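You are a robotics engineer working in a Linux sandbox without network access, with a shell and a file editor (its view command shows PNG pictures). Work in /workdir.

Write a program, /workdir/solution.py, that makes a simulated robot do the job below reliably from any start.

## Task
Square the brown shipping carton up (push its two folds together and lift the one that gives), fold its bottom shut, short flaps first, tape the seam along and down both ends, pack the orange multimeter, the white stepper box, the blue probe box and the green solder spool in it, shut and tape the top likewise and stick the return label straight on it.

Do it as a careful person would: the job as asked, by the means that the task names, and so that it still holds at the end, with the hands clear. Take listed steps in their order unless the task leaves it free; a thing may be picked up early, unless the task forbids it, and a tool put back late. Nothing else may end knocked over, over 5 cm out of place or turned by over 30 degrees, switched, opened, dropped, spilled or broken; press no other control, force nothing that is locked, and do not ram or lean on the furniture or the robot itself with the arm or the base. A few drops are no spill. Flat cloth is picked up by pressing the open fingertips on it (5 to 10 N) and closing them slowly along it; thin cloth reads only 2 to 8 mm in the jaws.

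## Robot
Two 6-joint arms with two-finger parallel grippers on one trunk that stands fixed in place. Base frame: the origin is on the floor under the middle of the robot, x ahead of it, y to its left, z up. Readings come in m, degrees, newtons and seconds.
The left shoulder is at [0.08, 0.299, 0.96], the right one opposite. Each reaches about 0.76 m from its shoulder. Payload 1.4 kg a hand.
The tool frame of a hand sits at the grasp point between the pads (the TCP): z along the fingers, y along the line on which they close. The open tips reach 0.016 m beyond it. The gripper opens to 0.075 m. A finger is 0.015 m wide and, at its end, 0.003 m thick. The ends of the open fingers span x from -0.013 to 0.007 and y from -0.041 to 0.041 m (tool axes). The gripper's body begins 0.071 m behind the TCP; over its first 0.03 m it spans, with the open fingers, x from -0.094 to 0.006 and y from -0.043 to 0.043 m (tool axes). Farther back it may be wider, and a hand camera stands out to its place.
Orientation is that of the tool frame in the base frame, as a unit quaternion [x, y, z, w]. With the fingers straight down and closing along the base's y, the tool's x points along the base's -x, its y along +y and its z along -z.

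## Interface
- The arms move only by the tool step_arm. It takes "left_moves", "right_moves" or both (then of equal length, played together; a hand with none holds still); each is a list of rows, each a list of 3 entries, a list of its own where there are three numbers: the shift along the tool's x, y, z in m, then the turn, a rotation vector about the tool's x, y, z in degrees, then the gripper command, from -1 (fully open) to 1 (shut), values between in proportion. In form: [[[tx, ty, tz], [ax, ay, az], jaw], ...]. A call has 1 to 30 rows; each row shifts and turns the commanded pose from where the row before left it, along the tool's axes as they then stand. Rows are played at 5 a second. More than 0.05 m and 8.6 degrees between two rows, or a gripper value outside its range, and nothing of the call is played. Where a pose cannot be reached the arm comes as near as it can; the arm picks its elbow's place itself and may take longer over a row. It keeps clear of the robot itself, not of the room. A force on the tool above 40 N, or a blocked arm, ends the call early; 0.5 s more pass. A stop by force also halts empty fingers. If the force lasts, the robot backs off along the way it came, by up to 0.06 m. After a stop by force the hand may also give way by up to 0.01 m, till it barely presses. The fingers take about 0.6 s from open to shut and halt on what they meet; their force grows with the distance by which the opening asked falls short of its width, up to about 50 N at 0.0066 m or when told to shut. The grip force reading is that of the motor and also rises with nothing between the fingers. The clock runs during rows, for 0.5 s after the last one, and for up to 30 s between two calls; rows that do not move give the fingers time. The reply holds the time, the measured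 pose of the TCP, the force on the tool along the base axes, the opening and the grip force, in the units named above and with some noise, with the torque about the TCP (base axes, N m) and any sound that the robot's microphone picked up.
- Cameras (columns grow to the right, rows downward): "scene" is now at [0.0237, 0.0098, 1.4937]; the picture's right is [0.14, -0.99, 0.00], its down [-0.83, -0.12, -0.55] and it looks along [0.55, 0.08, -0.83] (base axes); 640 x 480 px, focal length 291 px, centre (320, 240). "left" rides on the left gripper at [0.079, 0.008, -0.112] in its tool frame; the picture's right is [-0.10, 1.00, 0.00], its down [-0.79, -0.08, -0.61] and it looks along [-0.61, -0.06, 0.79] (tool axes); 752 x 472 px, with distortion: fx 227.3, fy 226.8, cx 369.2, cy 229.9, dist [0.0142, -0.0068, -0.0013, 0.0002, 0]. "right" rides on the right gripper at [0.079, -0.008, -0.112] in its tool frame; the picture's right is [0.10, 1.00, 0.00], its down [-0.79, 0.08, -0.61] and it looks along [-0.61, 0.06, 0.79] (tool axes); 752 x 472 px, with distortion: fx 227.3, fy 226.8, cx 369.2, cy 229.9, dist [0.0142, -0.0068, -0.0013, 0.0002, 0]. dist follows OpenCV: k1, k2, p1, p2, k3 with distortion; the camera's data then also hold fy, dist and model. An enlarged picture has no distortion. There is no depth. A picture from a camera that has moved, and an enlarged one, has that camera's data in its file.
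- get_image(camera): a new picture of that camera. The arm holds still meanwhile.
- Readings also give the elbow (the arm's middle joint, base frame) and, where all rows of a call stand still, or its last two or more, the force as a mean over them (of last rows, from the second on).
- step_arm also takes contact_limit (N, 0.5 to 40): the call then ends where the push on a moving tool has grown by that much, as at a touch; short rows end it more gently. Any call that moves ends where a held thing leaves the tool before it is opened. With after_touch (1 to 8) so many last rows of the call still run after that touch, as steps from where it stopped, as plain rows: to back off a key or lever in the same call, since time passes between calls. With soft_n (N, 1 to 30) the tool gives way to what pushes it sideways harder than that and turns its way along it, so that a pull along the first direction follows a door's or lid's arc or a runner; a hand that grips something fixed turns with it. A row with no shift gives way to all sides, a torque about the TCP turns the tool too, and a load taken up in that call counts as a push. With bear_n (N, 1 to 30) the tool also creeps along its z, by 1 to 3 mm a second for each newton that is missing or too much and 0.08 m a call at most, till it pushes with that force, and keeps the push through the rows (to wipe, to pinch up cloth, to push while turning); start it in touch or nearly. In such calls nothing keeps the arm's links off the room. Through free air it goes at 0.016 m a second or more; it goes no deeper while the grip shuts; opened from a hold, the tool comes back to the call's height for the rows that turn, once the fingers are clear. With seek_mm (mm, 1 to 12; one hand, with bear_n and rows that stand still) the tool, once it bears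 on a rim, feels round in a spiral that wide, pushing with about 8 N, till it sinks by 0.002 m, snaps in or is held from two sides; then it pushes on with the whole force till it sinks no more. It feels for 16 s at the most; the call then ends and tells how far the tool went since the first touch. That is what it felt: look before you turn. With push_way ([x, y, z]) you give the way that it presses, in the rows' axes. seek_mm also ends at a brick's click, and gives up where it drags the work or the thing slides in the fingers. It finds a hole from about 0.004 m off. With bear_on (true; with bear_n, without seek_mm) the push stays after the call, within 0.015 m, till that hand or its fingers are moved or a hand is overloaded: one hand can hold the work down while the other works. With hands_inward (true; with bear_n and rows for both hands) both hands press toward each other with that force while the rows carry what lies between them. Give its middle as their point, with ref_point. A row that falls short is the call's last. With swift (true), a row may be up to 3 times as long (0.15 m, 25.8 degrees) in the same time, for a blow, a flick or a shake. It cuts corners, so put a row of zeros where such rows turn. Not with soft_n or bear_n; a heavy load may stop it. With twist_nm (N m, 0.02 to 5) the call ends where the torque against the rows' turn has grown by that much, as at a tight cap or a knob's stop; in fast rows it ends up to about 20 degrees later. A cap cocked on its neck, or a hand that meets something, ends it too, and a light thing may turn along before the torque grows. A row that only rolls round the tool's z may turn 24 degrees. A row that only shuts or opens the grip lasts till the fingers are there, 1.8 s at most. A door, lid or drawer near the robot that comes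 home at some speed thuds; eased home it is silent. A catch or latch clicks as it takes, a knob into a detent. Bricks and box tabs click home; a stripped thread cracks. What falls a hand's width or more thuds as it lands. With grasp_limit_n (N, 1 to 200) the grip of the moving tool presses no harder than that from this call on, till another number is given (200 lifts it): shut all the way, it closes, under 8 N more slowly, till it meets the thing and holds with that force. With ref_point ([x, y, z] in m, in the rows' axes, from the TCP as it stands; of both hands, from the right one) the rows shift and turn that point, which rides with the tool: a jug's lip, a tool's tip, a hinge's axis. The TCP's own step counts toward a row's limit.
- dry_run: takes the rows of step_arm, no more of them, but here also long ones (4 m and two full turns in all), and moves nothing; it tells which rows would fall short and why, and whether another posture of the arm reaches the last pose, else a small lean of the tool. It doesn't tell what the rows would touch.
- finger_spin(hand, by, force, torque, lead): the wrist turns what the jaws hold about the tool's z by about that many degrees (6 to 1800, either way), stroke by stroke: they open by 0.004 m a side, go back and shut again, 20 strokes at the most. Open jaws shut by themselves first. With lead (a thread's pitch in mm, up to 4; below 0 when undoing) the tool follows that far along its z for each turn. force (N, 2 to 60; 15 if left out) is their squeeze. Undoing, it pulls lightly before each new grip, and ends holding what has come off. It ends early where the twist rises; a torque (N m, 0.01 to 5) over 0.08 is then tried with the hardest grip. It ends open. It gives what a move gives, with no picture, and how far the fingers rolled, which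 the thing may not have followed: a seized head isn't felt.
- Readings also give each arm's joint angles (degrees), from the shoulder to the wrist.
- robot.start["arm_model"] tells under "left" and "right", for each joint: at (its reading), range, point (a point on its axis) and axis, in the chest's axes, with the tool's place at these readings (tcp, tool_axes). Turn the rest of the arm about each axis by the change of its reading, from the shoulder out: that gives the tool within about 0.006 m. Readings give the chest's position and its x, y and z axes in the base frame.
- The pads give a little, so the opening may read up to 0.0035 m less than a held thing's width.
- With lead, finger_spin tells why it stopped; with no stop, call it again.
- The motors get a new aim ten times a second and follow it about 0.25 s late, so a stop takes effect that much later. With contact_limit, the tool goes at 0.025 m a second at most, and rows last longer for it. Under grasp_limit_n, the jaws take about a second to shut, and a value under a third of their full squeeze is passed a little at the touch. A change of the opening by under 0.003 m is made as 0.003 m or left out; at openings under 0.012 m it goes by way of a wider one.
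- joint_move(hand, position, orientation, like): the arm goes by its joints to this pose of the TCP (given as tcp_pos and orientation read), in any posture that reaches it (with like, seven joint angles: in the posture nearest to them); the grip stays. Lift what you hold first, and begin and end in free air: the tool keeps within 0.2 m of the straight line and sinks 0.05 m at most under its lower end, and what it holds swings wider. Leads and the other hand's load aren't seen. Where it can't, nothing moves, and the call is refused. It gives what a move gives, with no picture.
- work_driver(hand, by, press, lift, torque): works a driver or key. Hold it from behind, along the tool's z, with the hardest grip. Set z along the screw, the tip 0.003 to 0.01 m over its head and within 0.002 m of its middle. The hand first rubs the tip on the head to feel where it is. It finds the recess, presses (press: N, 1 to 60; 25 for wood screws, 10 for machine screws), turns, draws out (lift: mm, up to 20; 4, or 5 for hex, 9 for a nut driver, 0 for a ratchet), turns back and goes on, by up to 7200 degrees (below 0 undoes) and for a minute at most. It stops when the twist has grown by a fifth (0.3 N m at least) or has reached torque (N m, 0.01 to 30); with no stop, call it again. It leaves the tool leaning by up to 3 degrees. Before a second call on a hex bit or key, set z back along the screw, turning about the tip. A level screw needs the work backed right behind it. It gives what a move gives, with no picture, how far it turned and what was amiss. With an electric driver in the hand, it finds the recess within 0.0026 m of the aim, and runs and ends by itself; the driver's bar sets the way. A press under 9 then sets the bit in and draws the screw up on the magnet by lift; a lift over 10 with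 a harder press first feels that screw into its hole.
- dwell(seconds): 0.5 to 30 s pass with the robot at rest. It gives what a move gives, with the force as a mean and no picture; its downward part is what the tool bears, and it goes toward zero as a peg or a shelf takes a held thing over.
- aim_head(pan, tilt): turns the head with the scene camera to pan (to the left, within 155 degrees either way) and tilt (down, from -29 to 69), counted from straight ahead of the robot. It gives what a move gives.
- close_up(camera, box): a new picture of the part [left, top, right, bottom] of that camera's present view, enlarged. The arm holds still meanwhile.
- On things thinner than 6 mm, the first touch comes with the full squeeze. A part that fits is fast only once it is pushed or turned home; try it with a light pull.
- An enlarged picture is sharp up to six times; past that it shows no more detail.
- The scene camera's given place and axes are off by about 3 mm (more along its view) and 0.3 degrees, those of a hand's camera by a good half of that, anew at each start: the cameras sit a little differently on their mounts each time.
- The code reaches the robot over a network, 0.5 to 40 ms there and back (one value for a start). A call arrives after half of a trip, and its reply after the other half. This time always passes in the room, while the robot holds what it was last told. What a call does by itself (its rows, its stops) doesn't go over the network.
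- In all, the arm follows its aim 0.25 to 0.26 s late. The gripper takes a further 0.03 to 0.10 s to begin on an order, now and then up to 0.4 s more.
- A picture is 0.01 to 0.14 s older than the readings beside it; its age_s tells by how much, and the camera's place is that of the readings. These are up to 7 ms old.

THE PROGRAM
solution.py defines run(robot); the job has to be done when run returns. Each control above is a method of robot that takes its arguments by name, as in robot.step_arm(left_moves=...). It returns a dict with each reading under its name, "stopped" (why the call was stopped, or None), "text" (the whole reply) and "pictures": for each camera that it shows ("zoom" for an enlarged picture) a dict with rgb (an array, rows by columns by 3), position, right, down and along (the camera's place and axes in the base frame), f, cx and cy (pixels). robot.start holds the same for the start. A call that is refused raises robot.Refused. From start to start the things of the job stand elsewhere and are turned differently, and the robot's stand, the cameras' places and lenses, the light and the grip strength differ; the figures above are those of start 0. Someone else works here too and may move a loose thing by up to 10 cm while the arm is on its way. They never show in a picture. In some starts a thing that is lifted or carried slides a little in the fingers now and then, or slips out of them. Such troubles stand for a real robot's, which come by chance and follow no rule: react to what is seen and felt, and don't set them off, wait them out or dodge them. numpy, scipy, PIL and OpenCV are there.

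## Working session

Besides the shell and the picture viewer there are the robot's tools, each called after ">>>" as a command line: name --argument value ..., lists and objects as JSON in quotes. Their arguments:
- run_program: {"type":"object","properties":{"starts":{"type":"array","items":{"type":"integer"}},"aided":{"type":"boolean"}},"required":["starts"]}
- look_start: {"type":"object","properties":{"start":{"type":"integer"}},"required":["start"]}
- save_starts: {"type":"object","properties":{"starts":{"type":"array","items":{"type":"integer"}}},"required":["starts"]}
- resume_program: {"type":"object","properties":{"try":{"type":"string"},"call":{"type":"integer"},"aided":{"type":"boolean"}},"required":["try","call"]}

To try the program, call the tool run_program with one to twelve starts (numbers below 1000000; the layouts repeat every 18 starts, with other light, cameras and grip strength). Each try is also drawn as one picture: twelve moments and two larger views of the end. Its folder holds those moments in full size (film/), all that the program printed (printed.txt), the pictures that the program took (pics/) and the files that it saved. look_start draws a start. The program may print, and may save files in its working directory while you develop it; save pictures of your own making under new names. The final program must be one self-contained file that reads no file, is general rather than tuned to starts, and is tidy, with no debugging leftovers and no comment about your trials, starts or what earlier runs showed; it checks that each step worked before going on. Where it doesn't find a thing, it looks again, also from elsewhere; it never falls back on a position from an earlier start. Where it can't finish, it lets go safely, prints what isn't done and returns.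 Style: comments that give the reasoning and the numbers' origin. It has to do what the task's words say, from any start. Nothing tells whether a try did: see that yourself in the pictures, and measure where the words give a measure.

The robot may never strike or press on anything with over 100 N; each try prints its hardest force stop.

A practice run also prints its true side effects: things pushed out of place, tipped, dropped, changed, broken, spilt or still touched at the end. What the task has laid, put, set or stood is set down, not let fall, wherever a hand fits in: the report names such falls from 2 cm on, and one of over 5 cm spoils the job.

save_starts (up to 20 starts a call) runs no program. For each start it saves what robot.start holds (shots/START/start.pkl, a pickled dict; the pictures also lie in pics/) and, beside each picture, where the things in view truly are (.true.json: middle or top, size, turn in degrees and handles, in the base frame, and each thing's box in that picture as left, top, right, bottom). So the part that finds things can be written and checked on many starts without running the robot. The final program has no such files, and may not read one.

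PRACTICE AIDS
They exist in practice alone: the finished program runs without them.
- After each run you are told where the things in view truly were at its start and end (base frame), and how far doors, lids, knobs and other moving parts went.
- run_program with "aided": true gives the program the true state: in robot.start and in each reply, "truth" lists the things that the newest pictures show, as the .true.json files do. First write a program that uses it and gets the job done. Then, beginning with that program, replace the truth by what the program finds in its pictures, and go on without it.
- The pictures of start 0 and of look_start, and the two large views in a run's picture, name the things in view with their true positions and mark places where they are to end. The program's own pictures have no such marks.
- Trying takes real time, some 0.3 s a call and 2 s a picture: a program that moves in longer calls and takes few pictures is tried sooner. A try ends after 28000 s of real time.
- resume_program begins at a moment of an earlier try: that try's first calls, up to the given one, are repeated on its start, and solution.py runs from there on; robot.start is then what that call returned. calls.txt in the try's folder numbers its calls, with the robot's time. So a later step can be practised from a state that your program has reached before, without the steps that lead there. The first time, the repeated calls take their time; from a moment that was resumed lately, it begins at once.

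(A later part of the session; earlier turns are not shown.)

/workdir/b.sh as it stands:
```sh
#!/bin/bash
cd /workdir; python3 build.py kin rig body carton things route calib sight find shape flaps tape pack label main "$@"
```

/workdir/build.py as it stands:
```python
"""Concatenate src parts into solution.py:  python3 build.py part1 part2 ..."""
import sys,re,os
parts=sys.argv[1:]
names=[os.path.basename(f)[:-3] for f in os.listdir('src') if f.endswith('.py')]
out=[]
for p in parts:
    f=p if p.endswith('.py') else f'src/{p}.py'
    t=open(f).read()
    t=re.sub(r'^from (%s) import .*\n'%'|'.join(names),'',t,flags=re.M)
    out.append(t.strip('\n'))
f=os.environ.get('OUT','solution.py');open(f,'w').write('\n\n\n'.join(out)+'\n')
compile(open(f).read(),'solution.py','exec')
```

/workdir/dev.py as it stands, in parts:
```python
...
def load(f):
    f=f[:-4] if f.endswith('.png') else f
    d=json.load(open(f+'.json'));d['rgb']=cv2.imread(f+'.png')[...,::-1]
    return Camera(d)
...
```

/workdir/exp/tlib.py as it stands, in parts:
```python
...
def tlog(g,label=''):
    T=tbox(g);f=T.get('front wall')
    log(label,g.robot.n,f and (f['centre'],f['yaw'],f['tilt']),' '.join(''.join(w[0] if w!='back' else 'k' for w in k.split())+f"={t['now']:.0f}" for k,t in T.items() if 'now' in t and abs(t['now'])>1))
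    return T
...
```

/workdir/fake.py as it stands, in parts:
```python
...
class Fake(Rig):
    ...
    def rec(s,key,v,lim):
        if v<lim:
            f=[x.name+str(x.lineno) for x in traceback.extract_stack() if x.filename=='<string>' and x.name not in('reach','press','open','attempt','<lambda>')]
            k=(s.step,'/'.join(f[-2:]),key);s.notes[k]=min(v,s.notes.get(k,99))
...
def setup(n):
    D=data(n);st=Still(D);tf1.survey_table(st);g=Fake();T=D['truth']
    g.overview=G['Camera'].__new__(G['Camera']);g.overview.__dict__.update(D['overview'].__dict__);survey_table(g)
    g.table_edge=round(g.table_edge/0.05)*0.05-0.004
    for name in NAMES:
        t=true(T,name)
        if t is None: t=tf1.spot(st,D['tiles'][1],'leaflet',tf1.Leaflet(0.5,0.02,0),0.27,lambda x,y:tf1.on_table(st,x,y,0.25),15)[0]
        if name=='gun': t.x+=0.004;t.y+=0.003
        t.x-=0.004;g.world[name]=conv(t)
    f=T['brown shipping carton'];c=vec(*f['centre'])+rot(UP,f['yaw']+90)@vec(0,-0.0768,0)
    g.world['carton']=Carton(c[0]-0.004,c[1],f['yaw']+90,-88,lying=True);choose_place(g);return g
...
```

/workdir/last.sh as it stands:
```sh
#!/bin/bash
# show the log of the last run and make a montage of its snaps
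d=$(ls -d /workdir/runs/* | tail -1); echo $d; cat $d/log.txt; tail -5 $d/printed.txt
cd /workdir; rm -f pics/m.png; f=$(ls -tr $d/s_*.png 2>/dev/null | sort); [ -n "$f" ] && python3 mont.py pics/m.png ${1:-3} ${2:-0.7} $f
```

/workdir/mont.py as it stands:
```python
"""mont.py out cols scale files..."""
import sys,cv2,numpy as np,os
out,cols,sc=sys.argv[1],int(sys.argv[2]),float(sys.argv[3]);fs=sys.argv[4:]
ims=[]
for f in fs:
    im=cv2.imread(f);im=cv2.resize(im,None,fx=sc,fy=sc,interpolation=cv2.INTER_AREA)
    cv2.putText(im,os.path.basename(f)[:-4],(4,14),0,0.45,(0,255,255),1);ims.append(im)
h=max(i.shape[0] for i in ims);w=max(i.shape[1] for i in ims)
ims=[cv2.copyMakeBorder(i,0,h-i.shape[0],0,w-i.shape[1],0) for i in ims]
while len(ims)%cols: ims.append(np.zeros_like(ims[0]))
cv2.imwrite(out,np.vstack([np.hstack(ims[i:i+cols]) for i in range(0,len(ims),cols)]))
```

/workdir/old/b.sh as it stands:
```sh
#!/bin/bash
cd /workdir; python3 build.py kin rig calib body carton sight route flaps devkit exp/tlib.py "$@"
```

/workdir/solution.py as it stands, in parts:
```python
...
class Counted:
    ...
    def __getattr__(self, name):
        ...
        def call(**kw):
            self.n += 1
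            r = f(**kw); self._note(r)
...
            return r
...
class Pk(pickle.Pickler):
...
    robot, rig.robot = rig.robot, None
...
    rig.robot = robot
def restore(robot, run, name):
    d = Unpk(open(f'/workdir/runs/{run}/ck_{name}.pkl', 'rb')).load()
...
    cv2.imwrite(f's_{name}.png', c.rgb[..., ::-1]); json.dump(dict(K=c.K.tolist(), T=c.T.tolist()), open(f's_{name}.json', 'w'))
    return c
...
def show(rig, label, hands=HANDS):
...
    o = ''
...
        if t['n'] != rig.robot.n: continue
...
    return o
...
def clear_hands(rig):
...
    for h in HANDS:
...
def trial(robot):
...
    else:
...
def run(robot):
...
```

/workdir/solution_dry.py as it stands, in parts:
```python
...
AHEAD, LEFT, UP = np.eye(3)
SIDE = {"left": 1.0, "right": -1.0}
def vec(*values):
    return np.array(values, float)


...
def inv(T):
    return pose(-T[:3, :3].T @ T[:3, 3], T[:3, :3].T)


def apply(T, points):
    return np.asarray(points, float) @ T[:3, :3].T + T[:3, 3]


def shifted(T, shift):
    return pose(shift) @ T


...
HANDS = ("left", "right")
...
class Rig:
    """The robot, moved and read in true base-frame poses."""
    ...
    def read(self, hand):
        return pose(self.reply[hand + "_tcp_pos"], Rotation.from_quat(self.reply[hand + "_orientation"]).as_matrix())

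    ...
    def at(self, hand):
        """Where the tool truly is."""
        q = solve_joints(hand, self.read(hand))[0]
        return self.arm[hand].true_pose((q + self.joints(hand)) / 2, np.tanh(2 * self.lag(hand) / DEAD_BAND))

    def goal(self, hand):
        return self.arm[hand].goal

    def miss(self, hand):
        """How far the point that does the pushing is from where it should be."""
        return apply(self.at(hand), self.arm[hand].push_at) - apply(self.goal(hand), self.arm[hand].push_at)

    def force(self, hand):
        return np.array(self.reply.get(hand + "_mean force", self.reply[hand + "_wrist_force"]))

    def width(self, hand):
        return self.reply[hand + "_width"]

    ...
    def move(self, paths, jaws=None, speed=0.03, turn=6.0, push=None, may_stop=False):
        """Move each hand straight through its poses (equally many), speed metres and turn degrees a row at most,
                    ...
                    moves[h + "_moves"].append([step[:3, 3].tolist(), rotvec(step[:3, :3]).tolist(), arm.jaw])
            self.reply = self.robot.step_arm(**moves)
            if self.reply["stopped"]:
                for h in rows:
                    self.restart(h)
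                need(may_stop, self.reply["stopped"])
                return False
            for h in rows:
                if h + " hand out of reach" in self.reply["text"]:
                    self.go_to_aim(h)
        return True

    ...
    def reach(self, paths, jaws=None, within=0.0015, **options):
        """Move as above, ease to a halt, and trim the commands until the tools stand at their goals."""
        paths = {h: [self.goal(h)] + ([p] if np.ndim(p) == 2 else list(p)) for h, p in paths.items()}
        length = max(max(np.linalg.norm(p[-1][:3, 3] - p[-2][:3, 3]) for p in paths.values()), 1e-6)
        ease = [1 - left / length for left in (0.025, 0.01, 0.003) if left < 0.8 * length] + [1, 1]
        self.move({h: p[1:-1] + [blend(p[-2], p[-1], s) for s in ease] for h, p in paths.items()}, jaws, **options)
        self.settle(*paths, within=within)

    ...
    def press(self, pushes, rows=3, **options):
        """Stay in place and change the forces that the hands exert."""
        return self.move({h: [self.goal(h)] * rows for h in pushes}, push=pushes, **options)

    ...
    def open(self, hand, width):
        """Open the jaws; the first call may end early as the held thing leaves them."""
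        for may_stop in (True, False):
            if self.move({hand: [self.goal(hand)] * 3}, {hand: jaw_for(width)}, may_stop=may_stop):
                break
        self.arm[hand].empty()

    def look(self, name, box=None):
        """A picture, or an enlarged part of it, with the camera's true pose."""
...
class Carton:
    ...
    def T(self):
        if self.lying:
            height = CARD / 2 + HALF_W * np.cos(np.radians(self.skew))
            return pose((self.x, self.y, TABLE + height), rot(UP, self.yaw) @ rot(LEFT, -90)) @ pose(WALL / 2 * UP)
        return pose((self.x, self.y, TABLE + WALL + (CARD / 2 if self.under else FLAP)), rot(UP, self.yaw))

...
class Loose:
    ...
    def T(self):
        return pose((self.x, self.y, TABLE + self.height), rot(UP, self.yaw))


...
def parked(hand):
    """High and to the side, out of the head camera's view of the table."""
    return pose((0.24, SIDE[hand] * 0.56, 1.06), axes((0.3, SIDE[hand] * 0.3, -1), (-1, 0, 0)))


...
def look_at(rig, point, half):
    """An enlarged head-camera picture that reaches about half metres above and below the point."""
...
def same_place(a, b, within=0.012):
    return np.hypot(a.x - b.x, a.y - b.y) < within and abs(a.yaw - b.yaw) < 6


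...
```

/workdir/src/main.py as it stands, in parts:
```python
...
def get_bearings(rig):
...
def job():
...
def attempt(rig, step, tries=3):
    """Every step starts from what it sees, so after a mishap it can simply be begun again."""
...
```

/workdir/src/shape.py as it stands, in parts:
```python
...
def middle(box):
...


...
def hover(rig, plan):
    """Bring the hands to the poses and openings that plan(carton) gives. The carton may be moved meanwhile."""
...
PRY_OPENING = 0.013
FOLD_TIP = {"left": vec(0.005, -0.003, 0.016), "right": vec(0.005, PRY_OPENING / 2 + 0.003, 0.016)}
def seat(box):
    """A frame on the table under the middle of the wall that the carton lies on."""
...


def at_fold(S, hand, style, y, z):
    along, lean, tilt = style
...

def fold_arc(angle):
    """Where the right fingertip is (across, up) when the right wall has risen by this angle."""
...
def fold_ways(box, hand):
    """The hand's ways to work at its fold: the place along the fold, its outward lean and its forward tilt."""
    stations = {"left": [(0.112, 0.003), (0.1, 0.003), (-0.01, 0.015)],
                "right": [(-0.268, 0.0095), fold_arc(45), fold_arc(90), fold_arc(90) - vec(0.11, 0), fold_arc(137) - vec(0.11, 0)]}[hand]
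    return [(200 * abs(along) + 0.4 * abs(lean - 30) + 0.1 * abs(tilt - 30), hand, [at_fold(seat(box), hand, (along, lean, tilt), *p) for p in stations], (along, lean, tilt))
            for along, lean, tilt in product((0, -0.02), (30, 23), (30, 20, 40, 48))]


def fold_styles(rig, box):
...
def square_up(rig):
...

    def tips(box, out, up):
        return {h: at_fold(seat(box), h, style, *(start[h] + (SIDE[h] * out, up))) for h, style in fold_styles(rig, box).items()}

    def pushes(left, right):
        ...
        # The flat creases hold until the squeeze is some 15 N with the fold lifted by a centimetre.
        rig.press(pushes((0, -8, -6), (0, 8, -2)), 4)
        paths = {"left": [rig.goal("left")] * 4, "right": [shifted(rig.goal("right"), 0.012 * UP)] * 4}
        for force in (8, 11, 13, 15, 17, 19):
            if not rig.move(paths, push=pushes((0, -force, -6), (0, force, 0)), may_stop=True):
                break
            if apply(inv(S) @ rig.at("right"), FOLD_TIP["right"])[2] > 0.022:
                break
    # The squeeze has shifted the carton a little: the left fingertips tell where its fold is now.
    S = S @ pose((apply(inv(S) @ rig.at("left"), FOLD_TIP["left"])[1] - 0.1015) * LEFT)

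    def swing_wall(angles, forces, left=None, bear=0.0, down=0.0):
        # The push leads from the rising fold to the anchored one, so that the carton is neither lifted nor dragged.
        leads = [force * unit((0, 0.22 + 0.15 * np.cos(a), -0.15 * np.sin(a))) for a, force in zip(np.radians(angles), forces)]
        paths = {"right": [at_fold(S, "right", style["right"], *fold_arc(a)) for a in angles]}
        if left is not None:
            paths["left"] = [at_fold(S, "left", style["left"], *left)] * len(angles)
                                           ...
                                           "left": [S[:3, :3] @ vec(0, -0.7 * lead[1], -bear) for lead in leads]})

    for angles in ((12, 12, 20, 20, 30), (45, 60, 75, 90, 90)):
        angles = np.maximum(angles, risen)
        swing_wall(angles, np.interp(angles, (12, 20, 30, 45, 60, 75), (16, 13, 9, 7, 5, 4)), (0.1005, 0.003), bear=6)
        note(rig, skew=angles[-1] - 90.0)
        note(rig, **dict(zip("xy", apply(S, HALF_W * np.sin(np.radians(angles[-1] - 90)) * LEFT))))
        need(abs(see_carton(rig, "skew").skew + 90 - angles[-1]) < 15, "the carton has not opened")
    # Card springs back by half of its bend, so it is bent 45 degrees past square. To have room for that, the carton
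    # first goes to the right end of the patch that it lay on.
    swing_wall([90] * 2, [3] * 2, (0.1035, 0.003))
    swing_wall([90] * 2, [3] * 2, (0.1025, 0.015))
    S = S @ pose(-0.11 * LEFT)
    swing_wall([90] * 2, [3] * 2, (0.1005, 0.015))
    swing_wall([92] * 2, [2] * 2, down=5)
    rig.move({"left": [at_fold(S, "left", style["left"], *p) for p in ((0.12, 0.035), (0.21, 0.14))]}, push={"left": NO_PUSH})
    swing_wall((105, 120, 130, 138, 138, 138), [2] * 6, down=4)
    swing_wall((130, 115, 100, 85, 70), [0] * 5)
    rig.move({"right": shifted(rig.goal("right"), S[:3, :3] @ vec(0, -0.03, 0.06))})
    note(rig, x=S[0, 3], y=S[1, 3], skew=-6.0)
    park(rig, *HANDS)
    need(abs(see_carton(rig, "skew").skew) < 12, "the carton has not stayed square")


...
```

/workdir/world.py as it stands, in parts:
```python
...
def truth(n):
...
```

```bash
cd /workdir && cat > src/devkit.py <<'E'
from main import *
import pickle, os, json, time, traceback
np.set_printoptions(precision=3, suppress=True, linewidth=170)
FROM, UNTIL, TRIES, SNAPS, VERBOSE = None, 99, 3, True, False
def log(*a):
    with open('log.txt', 'a') as f:
        f.write(' '.join(str(round(float(x), 4) if isinstance(x, (float, np.floating)) else x) for x in a) + '\n')
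_print = print
def print(*a):
    _print(*a); log('  >>', *a)
class Counted:
    def __init__(self, robot, n=0, truth=None):
        self._r, self.n, self.start, self.Refused, self.truth = robot, n, robot.start, robot.Refused, truth or {}
        self._note(robot.start)
    def _note(self, r):
        for t in r.get('truth', []) or []:
            old = self.truth.get(t['name'])
            self.truth[t['name']] = dict(t, n=self.n)
    def __getattr__(self, name):
        f = getattr(self._r, name)
        def call(**kw):
            self.n += 1
            r = f(**kw); self._note(r)
            if r.get('stopped'): log('  STOPPED call', self.n, where(), r['stopped'][:110])
            for line in r.get('text', '').split('\n'):
                if any(w in line.lower() for w in ('sound', 'short', 'heard', 'out of reach')) and name != 'dry_run': log('  NOTE', self.n, where(), line[:110])
            return r
        return call
def where():
    skip = ('call', 'where', 'move', 'reach', 'settle', 'press', 'attempt', 'run', 'trial', '<lambda>', '<module>', 'wrapped', 'snap', 'log_step')
    return '/'.join([f'{x.name}:{x.lineno}' for x in traceback.extract_stack() if x.filename == where.__code__.co_filename and x.name not in skip][-2:])
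class Pk(pickle.Pickler):
    def persistent_id(self, o): return o.__name__ if isinstance(o, type) and globals().get(o.__name__) is o and o.__module__ == Pk.__module__ else None
class Unpk(pickle.Unpickler):
    def persistent_load(self, n): return globals()[n]
def checkpoint(name, rig):
    robot, rig.robot = rig.robot, None
    with open(f'ck_{name}.pkl', 'wb') as f: Pk(f).dump(dict(n=robot.n, truth=robot.truth, rig=rig))
    rig.robot = robot
def restore(robot, run, name):
    d = Unpk(open(f'/workdir/runs/{run}/ck_{name}.pkl', 'rb')).load()
    d['rig'].robot = Counted(robot, d['n'], d['truth'])
    return d['rig']
def save(c, name):
    cv2.imwrite(f's_{name}.png', c.rgb[..., ::-1]); json.dump(dict(K=c.K.tolist(), T=c.T.tolist()), open(f's_{name}.json', 'w'))
    return c
def snap(rig, name, centre=None, half=0.2):
    if centre is None: centre = middle(rig.world['carton'])[:3, 3]
    return save(look_at(rig, np.asarray(centre, float), half), f'{rig.robot.n:04d}_{name}')
def hsnap(rig, name, hand):
    return save(rig.look(hand), f'{rig.robot.n:04d}_{name}')
def show(rig, label, hands=HANDS):
    log('   ', label, f'[{rig.robot.n}]', *[f"{h[0]}: p{rig.at(h)[:3,3]} miss{(rig.miss(h)*1000).round(1)} F{rig.force(h).round(0)} w{rig.width(h)}" for h in hands])
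def true_carton(rig):
    o = ''
    for k, t in rig.robot.truth.items():
        if t['n'] != rig.robot.n: continue
        if 'now' in t and 'carton' in k and (abs(t['now']) > 3 or 'wall' in k) and k.split()[3:] not in (['back', 'wall'], ['right', 'wall']):
            o += ''.join(w[0] for w in k.split()[3:]).upper().replace('F', 'f', 1 * ('front' in k))[:2] + f"={t['now']:.0f} "
        elif k == 'brown shipping carton': o = f"{t['centre']} y{t['yaw']:.0f} t{t['tilt']} " + o
    return o
def brief(b):
    if isinstance(b, Carton): return f"({b.x:.3f} {b.y:.3f} {b.yaw:.1f}) sk{b.skew:.1f}{' lying' * b.lying} f{b.far:.0f} n{b.near:.0f}"
    return f"({b.x:.3f} {b.y:.3f} {b.yaw:.1f})"
_see_carton = see_carton
def see_carton(rig, *a, **k):
    before = rig.world['carton']; b = _see_carton(rig, *a, **k)
    if VERBOSE or not same_place(before, b, 0.015): log('    see', rig.robot.n, where(), brief(before), '->', brief(b), '|', true_carton(rig))
    return b
_clear_hands = clear_hands
def clear_hands(rig):
    show(rig, 'at mishap'); snap(rig, 'mishap', half=0.26)
    for h in HANDS:
        if not np.allclose(rig.goal(h), parked(h), atol=0.01): hsnap(rig, 'mishap_' + h, h)
    log('    ', true_carton(rig))
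    if TRIES == 1: raise Stop
    _clear_hands(rig)
class Stop(Exception): pass
def after(rig, i): pass
def trial(robot):
    steps, first = job(), 0
    if FROM: rig, first = restore(robot, *FROM), int(FROM[1])
    else:
        rig = Rig(Counted(robot)); get_bearings(rig)
        log('found', {k: brief(v) for k, v in rig.world.items() if hasattr(v, 'x')}, 'edge', rig.table_edge)
    for i, (name, step) in list(enumerate(steps))[first:UNTIL + 1]:
        checkpoint(str(i), rig); log(f'== {i} {name} [call {rig.robot.n} t {rig.reply["t"]:.0f}]')
        attempt(rig, step, TRIES)
        if SNAPS and i: snap(rig, f'step{i}'); log('    ', brief(rig.world['carton']), '|', true_carton(rig))
        after(rig, i)
    checkpoint(str(i + 1), rig); log(f'== end [call {rig.robot.n} t {rig.reply["t"]:.0f}]')
def run(robot):
    try: trial(robot)
    except Stop: pass
    except Failed as e: log('FAILED:', e)
    except Exception: log(traceback.format_exc()[-1500:])
E
cat > d.sh <<'E'
#!/bin/bash
# ./d.sh 'python settings' [extra files]: dev build
cd /workdir; echo "$1" > exp/set.py; shift; ./b.sh devkit "$@" exp/set.py
E
chmod +x d.sh; ./d.sh 'UNTIL, TRIES, VERBOSE = 4, 1, True' && python3 -c "import solution"
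```

```text
(no output)
```

>>> run_program --starts '[0]' --aided true

```text
start 0: the program ran to its end; ended at 205 s after 149 calls; force stops 1, the hardest at 40 N; side effects: pc carton is still touched; pc carton back is still touched; picture: runs/089_start0/film.png
truly, at the start (base frame, m): brown shipping carton middle [0.487, 0.125, 0.742], turned -90.0 degrees; orange multimeter middle [0.372, 0.333, 0.755], turned 164.0 degrees; brown shipping carton inside top [0.447, 0.125, 0.818], turned -90.0 degrees; white stepper box middle [0.362, 0.445, 0.759], turned -40.0 degrees; blue probe box middle [0.495, 0.316, 0.752], turned -167.0 degrees; green solder spool middle [0.492, -0.36, 0.754], turned -75.0 degrees; return label middle [0.597, 0.36, 0.815], turned -90.0 degrees; brown shipping carton back bottom flap middle [0.403, -0.025, 0.751], turned to 0.0 degrees (shut 90.0, open 0.0); brown shipping carton left bottom flap middle [0.407, 0.16, 0.748], turned to 0.0 degrees (shut 90.0, open 0.0); brown shipping carton front bottom flap middle [0.403, 0.125, 0.742], turned to 0.0 degrees (shut 90.0, open 0.0); brown shipping carton back wall middle [0.487, -0.025, 0.751], turned to 178.0 degrees (shut 90.0, open 0.0); brown shipping carton left wall middle [0.487, 0.16, 0.748], turned to 2.0 degrees (shut 90.0, open 0.0); brown shipping carton left top flap middle [0.567, 0.16, 0.748], turned to 0.0 degrees (shut 90.0, open 0.0); brown shipping carton back top flap middle [0.571, -0.025, 0.751], turned to 0.0 degrees (shut 90.0, open 0.0); white sleeve middle [0.399, 0.586, 0.762], turned 90.0 degrees; label feeder middle [0.623, 0.36, 0.777], turned -90.0 degrees
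truly, at the end (base frame, m): brown shipping carton middle [0.462, 0.112, 0.742], turned -87.0 degrees; orange multimeter middle [0.372, 0.333, 0.755], turned 164.0 degrees; brown shipping carton inside top [0.423, 0.11, 0.819], turned -87.0 degrees; white stepper box middle [0.362, 0.445, 0.759], turned -40.0 degrees; blue probe box middle [0.495, 0.316, 0.752], turned -167.0 degrees; return label middle [0.597, 0.36, 0.815], turned -90.0 degrees; brown shipping carton left wall middle [0.461, 0.147, 0.748], turned to 2.0 degrees (shut 90.0, open 0.0); brown shipping carton right wall middle [0.471, -0.073, 0.744], turned to 2.0 degrees (shut 90.0, open 0.0); brown shipping carton right bottom flap middle [0.391, -0.077, 0.744], turned to -0.0 degrees (shut 90.0, open 0.0); brown shipping carton left bottom flap middle [0.381, 0.143, 0.748], turned to 0.0 degrees (shut 90.0, open 0.0); blue tape gun middle [0.511, -0.261, 0.769], turned 10.0 degrees; brown shipping carton left top flap middle [0.541, 0.15, 0.748], turned to 0.0 degrees (shut 90.0, open 0.0); brown shipping carton back wall middle [0.47, -0.038, 0.751], turned to 178.0 degrees (shut 90.0, open 0.0); brown shipping carton right top flap middle [0.551, -0.069, 0.744], turned to -0.0 degrees (shut 90.0, open 0.0); brown shipping carton back bottom flap middle [0.386, -0.042, 0.751], turned to 0.0 degrees (shut 90.0, open 0.0); brown shipping carton front bottom flap middle [0.379, 0.108, 0.742], turned to 0.1 degrees (shut 90.0, open 0.0)
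truly, parts that move: brown shipping carton back bottom flap turns from 90 (shut) to 0 (open) degrees: 0 at the start, 0 to 0 on the way, 0 at the end; brown shipping carton left bottom flap turns from 90 (shut) to 0 (open) degrees: 0 at the start, 0 to 0 on the way, 0 at the end; brown shipping carton front bottom flap turns from 90 (shut) to 0 (open) degrees: 0 at the start, 0 to 0.1 on the way, 0.1 at the end; brown shipping carton back wall turns from 90 (shut) to 0 (open) degrees: 178 at the start, 178 to 178 on the way, 178 at the end; brown shipping carton left wall turns from 90 (shut) to 0 (open) degrees: 2 at the start, 2 to 2 on the way, 2 at the end; brown shipping carton left top flap turns from 90 (shut) to 0 (open) degrees: 0 at the start, 0 to 0 on the way, 0 at the end; brown shipping carton back top flap turns from 90 (shut) to 0 (open) degrees: 0 at the start, 0 to 0 on the way, 0 at the end; brown shipping carton front top flap turns from 90 (shut) to 0 (open) degrees: 0 at the start, 0 to 0 on the way, 0 at the end
mishap: stopped in row 4 (right hand): the force on the tool passed its limit at 40 N (the readings are from after the stop); the commanded pose is now the measured one
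```

```bash
cd /workdir && ./last.sh 3 0.7
```

```text
/workdir/runs/089_start0
found {'leaflet': '(0.655 0.056 0.2)', 'carton': '(0.484 0.050 0.6) sk-88.0 lying f0 n0', 'gun': '(0.425 -0.288 10.6)', 'feeder': '(0.591 0.361 0.7)', 'multimeter': '(0.368 0.335 -15.2)', 'stepper box': '(0.358 0.445 -38.4)', 'probe box': '(0.490 0.317 13.7)', 'spool': '(0.490 -0.355 12.4)'} edge 0.294
== 0 feel for the table [call 96 t 74]
== 1 square the carton up [call 115 t 146]
    see 118 square_up:1369/see_carton:2231 (0.484 0.050 0.6) sk-88.0 lying f0 n0 -> (0.485 0.053 0.1) sk-87.3 lying f0 n0 | [0.487, 0.125, 0.742] y-90 t0 
    see 132 drag_flat:1365/see_carton:2231 (0.465 0.030 0.0) sk-87.3 lying f0 n0 -> (0.464 0.030 4.3) sk-87.9 lying f0 n0 | [0.46, 0.102, 0.742] y-86 t0 
  STOPPED call 146 square_up:1394 stopped in row 4 (right hand): the force on the tool passed its limit at 40 N (the readings are from after the
  >> mishap: stopped in row 4 (right hand): the force on the tool passed its limit at 40 N (the readings are from after the stop); the commanded pose is now the measured one
    at mishap [146] l: p[0.443 0.229 0.755] miss[0. 0. 0.] F[-1.  2.  2.] w0.0 r: p[ 0.45  -0.165  0.758] miss[0. 0. 0.] F[-1. -0.  3.] w0.0127
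     [0.462, 0.112, 0.742] y-87 t0 LW=2 
mishap: stopped in row 4 (right hand): the force on the tool passed its limit at 40 N (the readings are from after the stop); the commanded pose is now the measured one
```

```bash
cd /workdir && ls old/src_086 && grep -n "def square" -A48 old/src_086/*.py | cut -d- -f3- | cut -c1-190 | head -70
```

```text
body.py
calib.py
carton.py
devkit.py
flaps.py
kin.py
rig.py
route.py
sight.py
```

View /workdir/pics/m.png

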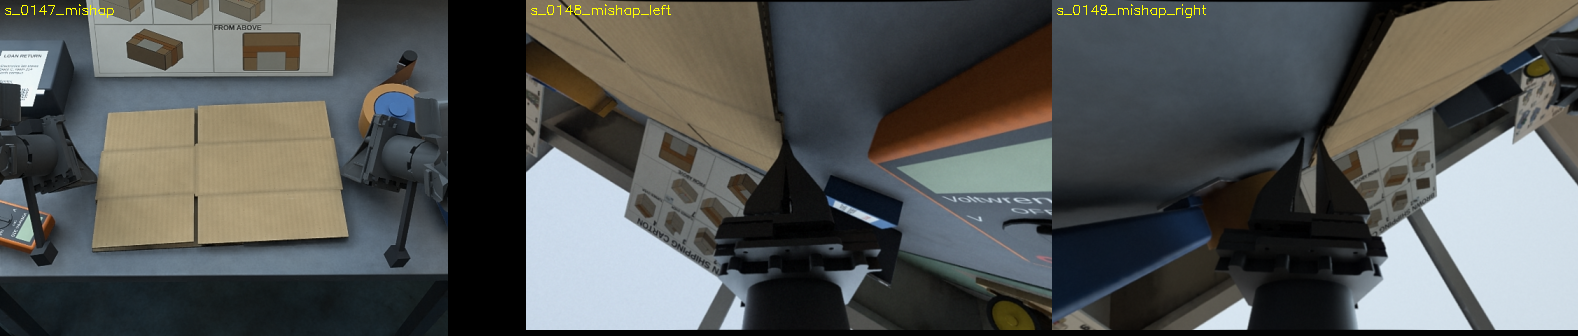

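```bash
cd /workdir && ls -t exp | tr '\n' ' '; grep -l "0.0095\|groove\|pry" exp/*.py; sed -n 1386,1396p solution.py; grep -n "146\b\|145\b" runs/089_start0/calls.txt
```

```text
set.py e47.py e46.py e45.py lb.py e44.py tlib.py e43.py e42.py e41.py e40.py flib3.py flib2.py pk.py e39.py e38.py e37_ok.py e37.py e36.py e35.py e34.py e33.py tn.py e32.py tp.py e31.py e30.py e29.py e28.py flib.py e27.py e26.py boxlib.py e25.py e24.py e23.py gunlib.py e22.py e21.py e20.py e19.py e18.py e17.py e15.py e16.py boxlib2.py e13.py e14.py e8.py sqlib.py e12.py e11.py e10.py e9.py e6.py e7.py e5.py e4.py e3.py e2.py e1.py exp/e13.py
    for hand in HANDS:
        rig.arm[hand].push_at = FOLD_TIP[hand]
    rig.reach(tips(box, 0.01, 0.015), speed=0.015)
    rig.reach(tips(box, 0.008, 0.004))
    rig.move({h: [T] * 3 for h, T in tips(box, 0.008, 0).items()}, push=pushes((0, 0, -2), (0, 0, -2)))
    rig.move(tips(box, 0, 0), speed=0.003, push=pushes((0, -3, -2), (0, 3, -2)))
    if risen < 8:
        # The flat creases hold until the squeeze is some 15 N with the fold lifted by a centimetre.
        rig.press(pushes((0, -8, -6), (0, 8, -2)), 4)
        paths = {"left": [rig.goal("left")] * 4, "right": [shifted(rig.goal("right"), 0.012 * UP)] * 4}
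        for force in (8, 11, 13, 15, 17, 19):
115:115 146.5 s step_arm
116:116 146.5 s close_up
145:145 204.0 s step_arm
146:146 205.3 s step_arm
```

```bash
cd /workdir && cat exp/sqlib.py exp/e13.py | cut -c1-220; ls exp/boxlib*.py; grep -ln "fold" exp/*.py
```

```text
DOWN=axes((0,0,-1),(-1,0,0))
def finger(p,lean,tilt,own=(0,0,0.016),yaw=0):
    R=rot(UP,yaw)@rot((1,0,0),lean)@rot((0,1,0),-tilt)@DOWN
    return pose(np.asarray(p)-R@np.asarray(own),R)
def run(robot):
    g,st=restore(robot,'008_start0','cal')
    Cc=vec(0.47,0.0,0.80);Z=vec(0,0,0)
    wr=0.013;x=0.482
    ol=(0.005,-0.003,0.016);orr=(0.005,wr/2+0.003,0.016)
    L=lambda y,z,ll=30: finger((x,y,z+0.003),-ll,30,ol)
    R=lambda y,z: finger((x,y,z),30,30,orr)
    g.arm['right'].push_at=vec(*orr)
    g.swing('left',L(0.25,0.85));g.swing('right',R(-0.145,0.85))
    yl,yr,zr=0.234,-0.1335,0.738+0.0095
    g.reach({'left':L(yl+0.012,0.755),'right':R(yr-0.01,zr+0.02)},{'left':SHUT,'right':jaw_for(wr)})
    g.reach({'left':L(yl+0.008,0.742),'right':R(yr-0.008,zr+0.004)})
    g.move({'left':[L(yl+0.008,0.738)]*3,'right':[R(yr-0.008,zr)]*3},push={'left':vec(0,0,-2),'right':vec(0,0,-2)})
    g.move({'left':L(yl,0.738),'right':R(yr,zr)},speed=0.003,push={'left':vec(0,-3,-2),'right':vec(0,3,-2)})
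    for F,z in ((8,0),(8,0.012),(12,0.012),(15,0.012),(17,0.012)):
        ok=g.move({'left':[L(yl,0.738)]*4,'right':[R(yr,zr+z)]*4},push={'left':vec(0,-F,-6),'right':vec(0,F,0 if z else -2)})
        if F<15: continue
        g.look('scene')
        if g.robot.truth['brown shipping carton left wall']['now']>5: break
    angles(g)
    yl=apply(g.at('left'),ol)[1]-0.001;B=yl-0.2085
    log('yl',yl,apply(g.at('right'),orr))
    def stage(a,F,B,Lp=None,r=0.15,down=0,ld=-6):
        s,c=np.sin(np.radians(a)),np.cos(np.radians(a))
        p={'right':[R(B-r*c,0.7415+r*s)]*2}
        if Lp is not None: p['left']=[Lp]*2
        d=unit((0,0.22+0.15*c,-0.15*s))
        g.move(p,push={'left':vec(0,-F*d[1]*0.7,ld),'right':F*d-down*UP},speed=0.008)
        g.look('scene');T=g.robot.truth;C=T['brown shipping carton']
        log(a,g.robot.n,'l',apply(g.at('left'),ol),'r',apply(g.at('right'),orr),T.get('brown shipping carton left wall',{}).get('now'),C['centre'],C['yaw'],C['tilt'])
    for a,F in ((12,16),(20,13),(30,9),(45,7),(60,5),(75,4),(90,4)): stage(a,F,B,L(yl,0.738))
    snap(g,'1',Cc,130)
    checkpoint('sq90',g,st)
    stage(90,3,B,L(yl+0.003,0.738),ld=0);stage(90,3,B,L(yl+0.002,0.75),ld=0)
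    stage(90,3,B-0.11,L(yl-0.11,0.75),ld=0);snap(g,'2',Cc,130);B-=0.11
    stage(92,2,B,down=5)
    g.move({'left':[L(yl-0.09,0.77),L(0.22,0.87,30)]},push={'left':Z});g.look('scene');angles(g)
    for a in (105,120,135,145): stage(a,2,B,down=4)
    snap(g,'4',Cc,130)
    for a in (130,115,100,85,70): stage(a,0,B)
    snap(g,'5',Cc,130)
    g.robot.dwell(seconds=20);g.look('scene');angles(g)
    checkpoint('sq',g,st)
exp/boxlib.py
exp/boxlib2.py
exp/boxlib.py
exp/e17.py
exp/e18.py
exp/e20.py
```

```bash
cd /workdir && cat >> src/devkit.py <<'E'
def trace(*names, rows=False):
    """log forces after each move made directly by these functions"""
    plain = Rig.move
    def wrapped(self, paths, *a, **k):
        ok = plain(self, paths, *a, **k)
        w = where()
        if any(n in w.split('/')[-1] for n in names) and not any(x.name == 'settle' for x in traceback.extract_stack()):
            log('   ', w.split('/')[-1], f'[{self.robot.n}]', *[f"{h[0]}: tip{apply(self.at(h), self.arm[h].push_at)} miss{(self.miss(h)*1000).round(0)} F{self.force(h).round(0)}" for h in paths])
        return ok
    Rig.move = wrapped
E
python3 - <<'E'
p='src/shape.py';s=open(p).read()
s=s.replace('''        rig.press(pushes((0, -8, -6), (0, 8, -2)), 4)
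''','''        for f in (4, 5, 6, 7, 8): rig.press(pushes((0, -f, -6), (0, f, -2)), 2, may_stop=True)
''')
open(p,'w').write(s)
E
./d.sh 'FROM, UNTIL, TRIES, VERBOSE = ("089_start0", "1"), 1, 1, True; trace("square_up", "swing_wall")'
```

```text
(no output)
```

>>> resume_program --try "089_start0" --call 115 --aided true

```text
start 0: the program ran to its end; ended at 252 s after 54 calls; force stops 0; side effects: none; picture: runs/090_start0/film.png
truly, at the start (base frame, m): brown shipping carton middle [0.487, 0.125, 0.742], turned -90.0 degrees; orange multimeter middle [0.372, 0.333, 0.755], turned 164.0 degrees; brown shipping carton inside top [0.447, 0.125, 0.818], turned -90.0 degrees; white stepper box middle [0.362, 0.445, 0.759], turned -40.0 degrees; blue probe box middle [0.495, 0.316, 0.752], turned -167.0 degrees; green solder spool middle [0.492, -0.36, 0.754], turned -75.0 degrees; return label middle [0.597, 0.36, 0.815], turned -90.0 degrees; brown shipping carton back bottom flap middle [0.403, -0.025, 0.751], turned to 0.0 degrees (shut 90.0, open 0.0); brown shipping carton left bottom flap middle [0.407, 0.16, 0.748], turned to 0.0 degrees (shut 90.0, open 0.0); brown shipping carton front bottom flap middle [0.403, 0.125, 0.742], turned to 0.0 degrees (shut 90.0, open 0.0); brown shipping carton back wall middle [0.487, -0.025, 0.751], turned to 178.0 degrees (shut 90.0, open 0.0); brown shipping carton left wall middle [0.487, 0.16, 0.748], turned to 2.0 degrees (shut 90.0, open 0.0); brown shipping carton left top flap middle [0.567, 0.16, 0.748], turned to 0.0 degrees (shut 90.0, open 0.0); brown shipping carton back top flap middle [0.571, -0.025, 0.751], turned to 0.0 degrees (shut 90.0, open 0.0); white sleeve middle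 [0.399, 0.586, 0.762], turned 90.0 degrees; label feeder middle [0.623, 0.36, 0.777], turned -90.0 degrees
truly, at the end (base frame, m): brown shipping carton middle [0.47, 0.007, 0.742], turned -87.0 degrees; orange multimeter middle [0.372, 0.333, 0.755], turned 164.0 degrees; brown shipping carton inside top [0.431, 0.006, 0.818], turned -87.0 degrees; white stepper box middle [0.362, 0.445, 0.759], turned -40.0 degrees; blue probe box middle [0.495, 0.316, 0.752], turned -167.0 degrees; green solder spool middle [0.492, -0.36, 0.754], turned -75.0 degrees; return label middle [0.597, 0.36, 0.815], turned -90.0 degrees; white sleeve middle [0.399, 0.586, 0.762], turned 90.0 degrees; white sleeve middle [0.399, 0.612, 0.762], turned 90.0 degrees; white sleeve middle [0.399, 0.638, 0.762], turned 90.0 degrees; white sleeve middle [0.399, 0.664, 0.762], turned 90.0 degrees; digit tube middle [0.457, -0.565, 0.778], turned -104.0 degrees; digit tube middle [0.457, -0.519, 0.778], turned -82.0 degrees; digit tube middle [0.457, -0.611, 0.778], turned -65.0 degrees; ball castor middle [0.444, 0.625, 0.765], turned -90.0 degrees; red thumb nut middle [0.358, 0.734, 0.746], turned -90.0 degrees
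truly, parts that move: brown shipping carton back bottom flap turns from 90 (shut) to 0 (open) degrees: 0 at the start, 0 to 0 on the way, 0 at the end; brown shipping carton left bottom flap turns from 90 (shut) to 0 (open) degrees: 0 at the start, 0 to 0 on the way, 0 at the end; brown shipping carton front bottom flap turns from 90 (shut) to 0 (open) degrees: 0 at the start, 0 to 1.3 on the way, 1.2 at the end; brown shipping carton back wall turns from 90 (shut) to 0 (open) degrees: 178 at the start, 45 to 178 on the way, 98.6 at the end; brown shipping carton left wall turns from 90 (shut) to 0 (open) degrees: 2 at the start, 2 to 135 on the way, 81.4 at the end; brown shipping carton left top flap turns from 90 (shut) to 0 (open) degrees: 0 at the start, 0 to 0 on the way, 0 at the end; brown shipping carton back top flap turns from 90 (shut) to 0 (open) degrees: 0 at the start, 0 to 0 on the way, 0 at the end; brown shipping carton front top flap turns from 90 (shut) to 0 (open) degrees: 0 at the start, 0 to 0 on the way, 0 at the end
```

```bash
cd /workdir && ./last.sh 3 0.7 | cut -c1-200
```

```text
/workdir/runs/090_start0
== 1 square the carton up [call 115 t 146]
    see 118 square_up:1369/see_carton:2231 (0.484 0.050 0.6) sk-88.0 lying f0 n0 -> (0.485 0.053 0.1) sk-87.9 lying f0 n0 | [0.487, 0.125, 0.742] y-90 t0 
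    see 133 drag_flat:1365/see_carton:2231 (0.465 0.030 0.0) sk-87.9 lying f0 n0 -> (0.465 0.028 4.9) sk-88.0 lying f0 n0 | [0.46, 0.1, 0.742] y-85 t0 
    square_up:1388 [137] l: tip[0.446 0.219 0.757] miss[-3. -1. -1.] F[-0.  2.  4.] r: tip[ 0.457 -0.167  0.763] miss[-4.  1. -2.] F[ 1. -2.  5.]
    square_up:1389 [141] l: tip[0.445 0.216 0.744] miss[-3. -2. -3.] F[1. 1. 4.] r: tip[ 0.461 -0.164  0.754] miss[0. 1. 0.] F[-5. -2.  4.]
    square_up:1390 [144] l: tip[0.445 0.218 0.741] miss[-4. -1. -2.] F[-1.  0.  9.] r: tip[ 0.461 -0.166  0.748] miss[ 0. -0. -1.] F[-3. -3.  9.]
    square_up:1391 [145] l: tip[0.445 0.215 0.741] miss[-4.  5. -2.] F[-6. 11. 15.] r: tip[ 0.461 -0.161  0.749] miss[ 0. -3. -1.] F[-1. -4.  4.]
    square_up:1394 [146] l: tip[0.445 0.215 0.74 ] miss[-4.  5. -3.] F[-4. 10. 17.] r: tip[ 0.46  -0.157  0.749] miss[-0.  0. -1.] F[-4. -7.  7.]
    square_up:1394 [147] l: tip[0.445 0.215 0.741] miss[-4.  4. -2.] F[-5. 13. 17.] r: tip[ 0.457 -0.149  0.749] miss[-3.  8. -0.] F[-3. -3.  6.]
    square_up:1394 [148] l: tip[0.445 0.214 0.741] miss[-4.  4. -2.] F[-4. 13. 17.] r: tip[ 0.457 -0.149  0.749] miss[-3.  9. -0.] F[-1. -6.  6.]
    square_up:1394 [149] l: tip[0.445 0.214 0.741] miss[-4.  4. -2.] F[-4. 14. 14.] r: tip[ 0.457 -0.149  0.749] miss[-3.  9. -0.] F[-4. -6.  6.]
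    square_up:1394 [150] l: tip[0.444 0.213 0.741] miss[-5.  3. -2.] F[-4. 14. 16.] r: tip[ 0.457 -0.148  0.749] miss[-4. 10. -0.] F[-2. -7.  5.]
    square_up:1397 [151] l: tip[0.444 0.213 0.741] miss[-5.  3. -2.] F[-4. 15. 14.] r: tip[ 0.455 -0.148  0.761] miss[-5. 10. -0.] F[ 6. -6. -6.]
    square_up:1397 [152] l: tip[0.444 0.213 0.741] miss[-5.  2. -2.] F[-6. 15. 15.] r: tip[ 0.454 -0.146  0.761] miss[-6. 12. -0.] F[ 4. -7. -5.]
    square_up:1397 [153] l: tip[0.444 0.212 0.741] miss[-5.  2. -2.] F[-5. 18. 16.] r: tip[ 0.454 -0.146  0.762] miss[-6. 12.  1.] F[  5. -10.  -7.]
    swing_wall:1410 [154] r: tip[ 0.458 -0.125  0.823] miss[0. 3. 4.] F[ -1. -10.  -3.] l: tip[0.444 0.215 0.74 ] miss[-5.  4. -3.] F[-1.  9. 13.]
    see 155 square_up:1418/see_carton:2231 (0.463 0.045 4.9) sk-60.0 lying f0 n0 -> (0.464 0.049 3.7) sk-56.5 lying f0 n0 | [0.462, 0.109, 0.742] y-86 t0 LW=32 
    swing_wall:1410 [156] r: tip[0.446 0.003 0.894] miss[-1.  2.  1.] F[-6. -9.  2.] l: tip[0.445 0.216 0.741] miss[-4.  5. -2.] F[-3.  5. 12.]
    see 157 square_up:1418/see_carton:2231 (0.457 0.111 3.7) sk0.0 lying f0 n0 -> (0.459 0.111 3.0) sk1.6 lying f0 n0 | [0.46, 0.105, 0.743] y-87 t1 LW=93 
    swing_wall:1410 [158] r: tip[0.446 0.004 0.895] miss[-1.  2.  1.] F[-6. -8.  1.] l: tip[0.445 0.217 0.742] miss[-3.  2. -1.] F[0. 1. 3.]
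    swing_wall:1410 [159] r: tip[0.446 0.004 0.894] miss[-0.  2.  1.] F[-6. -7.  1.] l: tip[0.441 0.215 0.748] miss[-7.  2. -7.] F[ 0.  4. -8.]
    swing_wall:1410 [160] r: tip[ 0.459 -0.11   0.895] miss[ 3. -2.  1.] F[ 6.  1. -1.] l: tip[0.452 0.102 0.75 ] miss[-7.  1. -5.] F[-7.  6.  2.]
    swing_wall:1410 [161] r: tip[ 0.458 -0.108  0.893] miss[ 3. -5. -1.] F[-2. -6.  6.]
    square_up:1426 [162] l: tip[0.456 0.213 0.886] miss[7. 2. 6.] F[ 2. -0. -4.]
    swing_wall:1410 [163] r: tip[0.448 0.007 0.851] miss[1. 3. 7.] F[-5. -7. 10.]
    swing_wall:1410 [164] r: tip[ 0.459 -0.158  0.883] miss[-1.  1. -2.] F[0. 1. 4.]
    square_up:1429 [165] r: tip[ 0.467 -0.188  0.949] miss[4. 0. 4.] F[ 0.  2. -4.]
    see 168 square_up:1432/see_carton:2231 (0.467 0.002 3.0) sk-6.0 lying f0 n0 -> (0.470 -0.001 2.7) sk-8.0 lying f0 n0 | [0.47, 0.007, 0.742] y-87 t0 
     (0.470 -0.001 2.7) sk-8.0 lying f0 n0 | [0.47, 0.007, 0.742] y-87 t0 
== end [call 169 t 252]
```

```bash
cd /workdir && python3 - <<'E'
p='src/shape.py';s=open(p).read()
a=s.index('    def tips(box, out, up):');b=s.index('    # The squeeze has shifted')
s=s[:a]+'''    def tips(box, style, out, up):
        return {h: at_fold(seat(box), h, style[h], *(start[h] + (SIDE[h] * out, up))) for h in HANDS}

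    def squeeze(force, left_down, right_down):
        return {"left": S[:3, :3] @ vec(0, -force, -left_down), "right": S[:3, :3] @ vec(0, force, -right_down)}

    box = hover(rig, lambda box: {h: (T, PRY_OPENING * (h == "right")) for h, T in tips(box, fold_styles(rig, box), 0.012, 0.05).items()})
    S, style = seat(box), fold_styles(rig, box)
    for hand in HANDS:
        rig.arm[hand].push_at = FOLD_TIP[hand]
    rig.reach(tips(box, style, 0.01, 0.015), speed=0.015)
    rig.reach(tips(box, style, 0.008, 0.004))
    rig.move({h: [T] * 3 for h, T in tips(box, style, 0.008, 0).items()}, push=squeeze(0, 2, 2))
    seated = tips(box, style, 0, 0)
    rig.move(seated, speed=0.003, push=squeeze(3, 2, 2))
    # The fingertip snaps into the groove at about 5 N, which may set off a force stop. The flat creases then hold
    # until the squeeze is some 15 N with the fold lifted by a centimetre.
    for force, lift in ((5, 0), (6.5, 0), (8, 0), (8, 1), (11, 1), (13, 1), (15, 1), (17, 1), (19, 1)):
        if apply(inv(S) @ rig.at("right"), FOLD_TIP["right"])[2] < 0.022:
            rig.move({"left": [seated["left"]] * 4, "right": [shifted(seated["right"], 0.012 * lift * UP)] * 4}, push=squeeze(force, 6, 2 - 2 * lift), may_stop=True)
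'''+s[b:]
s=s.replace('(105, 120, 130, 138, 138, 138)','(105, 120, 135, 146, 146, 146)').replace('fold_arc(137)','fold_arc(146)').replace('''Card springs back by half of its bend, so it is bent 45 degrees past square''','''The creases spring back by some 55 degrees, so they are bent as far past square''')
open(p,'w').write(s)
E
./d.sh 'FROM, UNTIL, TRIES, VERBOSE = ("089_start0", "1"), 8, 1, True'
```

```text
(no output)
```

>>> resume_program --try "089_start0" --call 115 --aided true

```text
start 0: the program ran to its end; ended at 805 s after 316 calls; force stops 0; side effects: none; picture: runs/091_start0/film.png
truly, at the start (base frame, m): brown shipping carton middle [0.487, 0.125, 0.742], turned -90.0 degrees; orange multimeter middle [0.372, 0.333, 0.755], turned 164.0 degrees; brown shipping carton inside top [0.447, 0.125, 0.818], turned -90.0 degrees; white stepper box middle [0.362, 0.445, 0.759], turned -40.0 degrees; blue probe box middle [0.495, 0.316, 0.752], turned -167.0 degrees; green solder spool middle [0.492, -0.36, 0.754], turned -75.0 degrees; return label middle [0.597, 0.36, 0.815], turned -90.0 degrees; brown shipping carton back bottom flap middle [0.403, -0.025, 0.751], turned to 0.0 degrees (shut 90.0, open 0.0); brown shipping carton left bottom flap middle [0.407, 0.16, 0.748], turned to 0.0 degrees (shut 90.0, open 0.0); brown shipping carton front bottom flap middle [0.403, 0.125, 0.742], turned to 0.0 degrees (shut 90.0, open 0.0); brown shipping carton back wall middle [0.487, -0.025, 0.751], turned to 178.0 degrees (shut 90.0, open 0.0); brown shipping carton left wall middle [0.487, 0.16, 0.748], turned to 2.0 degrees (shut 90.0, open 0.0); brown shipping carton left top flap middle [0.567, 0.16, 0.748], turned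 to 0.0 degrees (shut 90.0, open 0.0); brown shipping carton back top flap middle [0.571, -0.025, 0.751], turned to 0.0 degrees (shut 90.0, open 0.0); white sleeve middle [0.399, 0.586, 0.762], turned 90.0 degrees; label feeder middle [0.623, 0.36, 0.777], turned -90.0 degrees
truly, at the end (base frame, m): brown shipping carton middle [0.403, -0.004, 0.787], turned -87.0 degrees; orange multimeter middle [0.372, 0.333, 0.755], turned 164.0 degrees; brown shipping carton inside top [0.326, -0.008, 0.748], turned -87.0 degrees; white stepper box middle [0.362, 0.445, 0.759], turned -40.0 degrees; blue probe box middle [0.495, 0.316, 0.752], turned -167.0 degrees; green solder spool middle [0.492, -0.36, 0.754], turned -75.0 degrees; return label middle [0.597, 0.36, 0.815], turned -90.0 degrees; white sleeve middle [0.399, 0.586, 0.762], turned 90.0 degrees; white sleeve middle [0.399, 0.612, 0.762], turned 90.0 degrees; white sleeve middle [0.399, 0.638, 0.762], turned 90.0 degrees; white sleeve middle [0.399, 0.664, 0.762], turned 90.0 degrees; digit tube middle [0.457, -0.565, 0.778], turned -104.0 degrees; digit tube middle [0.457, -0.519, 0.778], turned -82.0 degrees; digit tube middle [0.457, -0.611, 0.778], turned -65.0 degrees; ball castor middle [0.444, 0.625, 0.765], turned -90.0 degrees; red thumb nut middle [0.358, 0.734, 0.746], turned -90.0 degrees
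truly, parts that move: brown shipping carton back bottom flap turns from 90 (shut) to 0 (open) degrees: 0 at the start, -11.2 to 90.3 on the way, 90 at the end; brown shipping carton left bottom flap turns from 90 (shut) to 0 (open) degrees: 0 at the start, 0 to 132.3 on the way, 89.8 at the end; brown shipping carton front bottom flap turns from 90 (shut) to 0 (open) degrees: 0 at the start, -3.2 to 90.3 on the way, 90.1 at the end; brown shipping carton back wall turns from 90 (shut) to 0 (open) degrees: 178 at the start, 45 to 178 on the way, 92.6 at the end; brown shipping carton left wall turns from 90 (shut) to 0 (open) degrees: 2 at the start, 2 to 135 on the way, 87.4 at the end; brown shipping carton left top flap turns from 90 (shut) to 0 (open) degrees: 0 at the start, 0 to 0 on the way, 0 at the end; brown shipping carton back top flap turns from 90 (shut) to 0 (open) degrees: 0 at the start, -0.3 to 2.4 on the way, 0.6 at the end; brown shipping carton front top flap turns from 90 (shut) to 0 (open) degrees: 0 at the start, 0 to 1.2 on the way, 1.1 at the end
mishap: the carton has not tipped over
```

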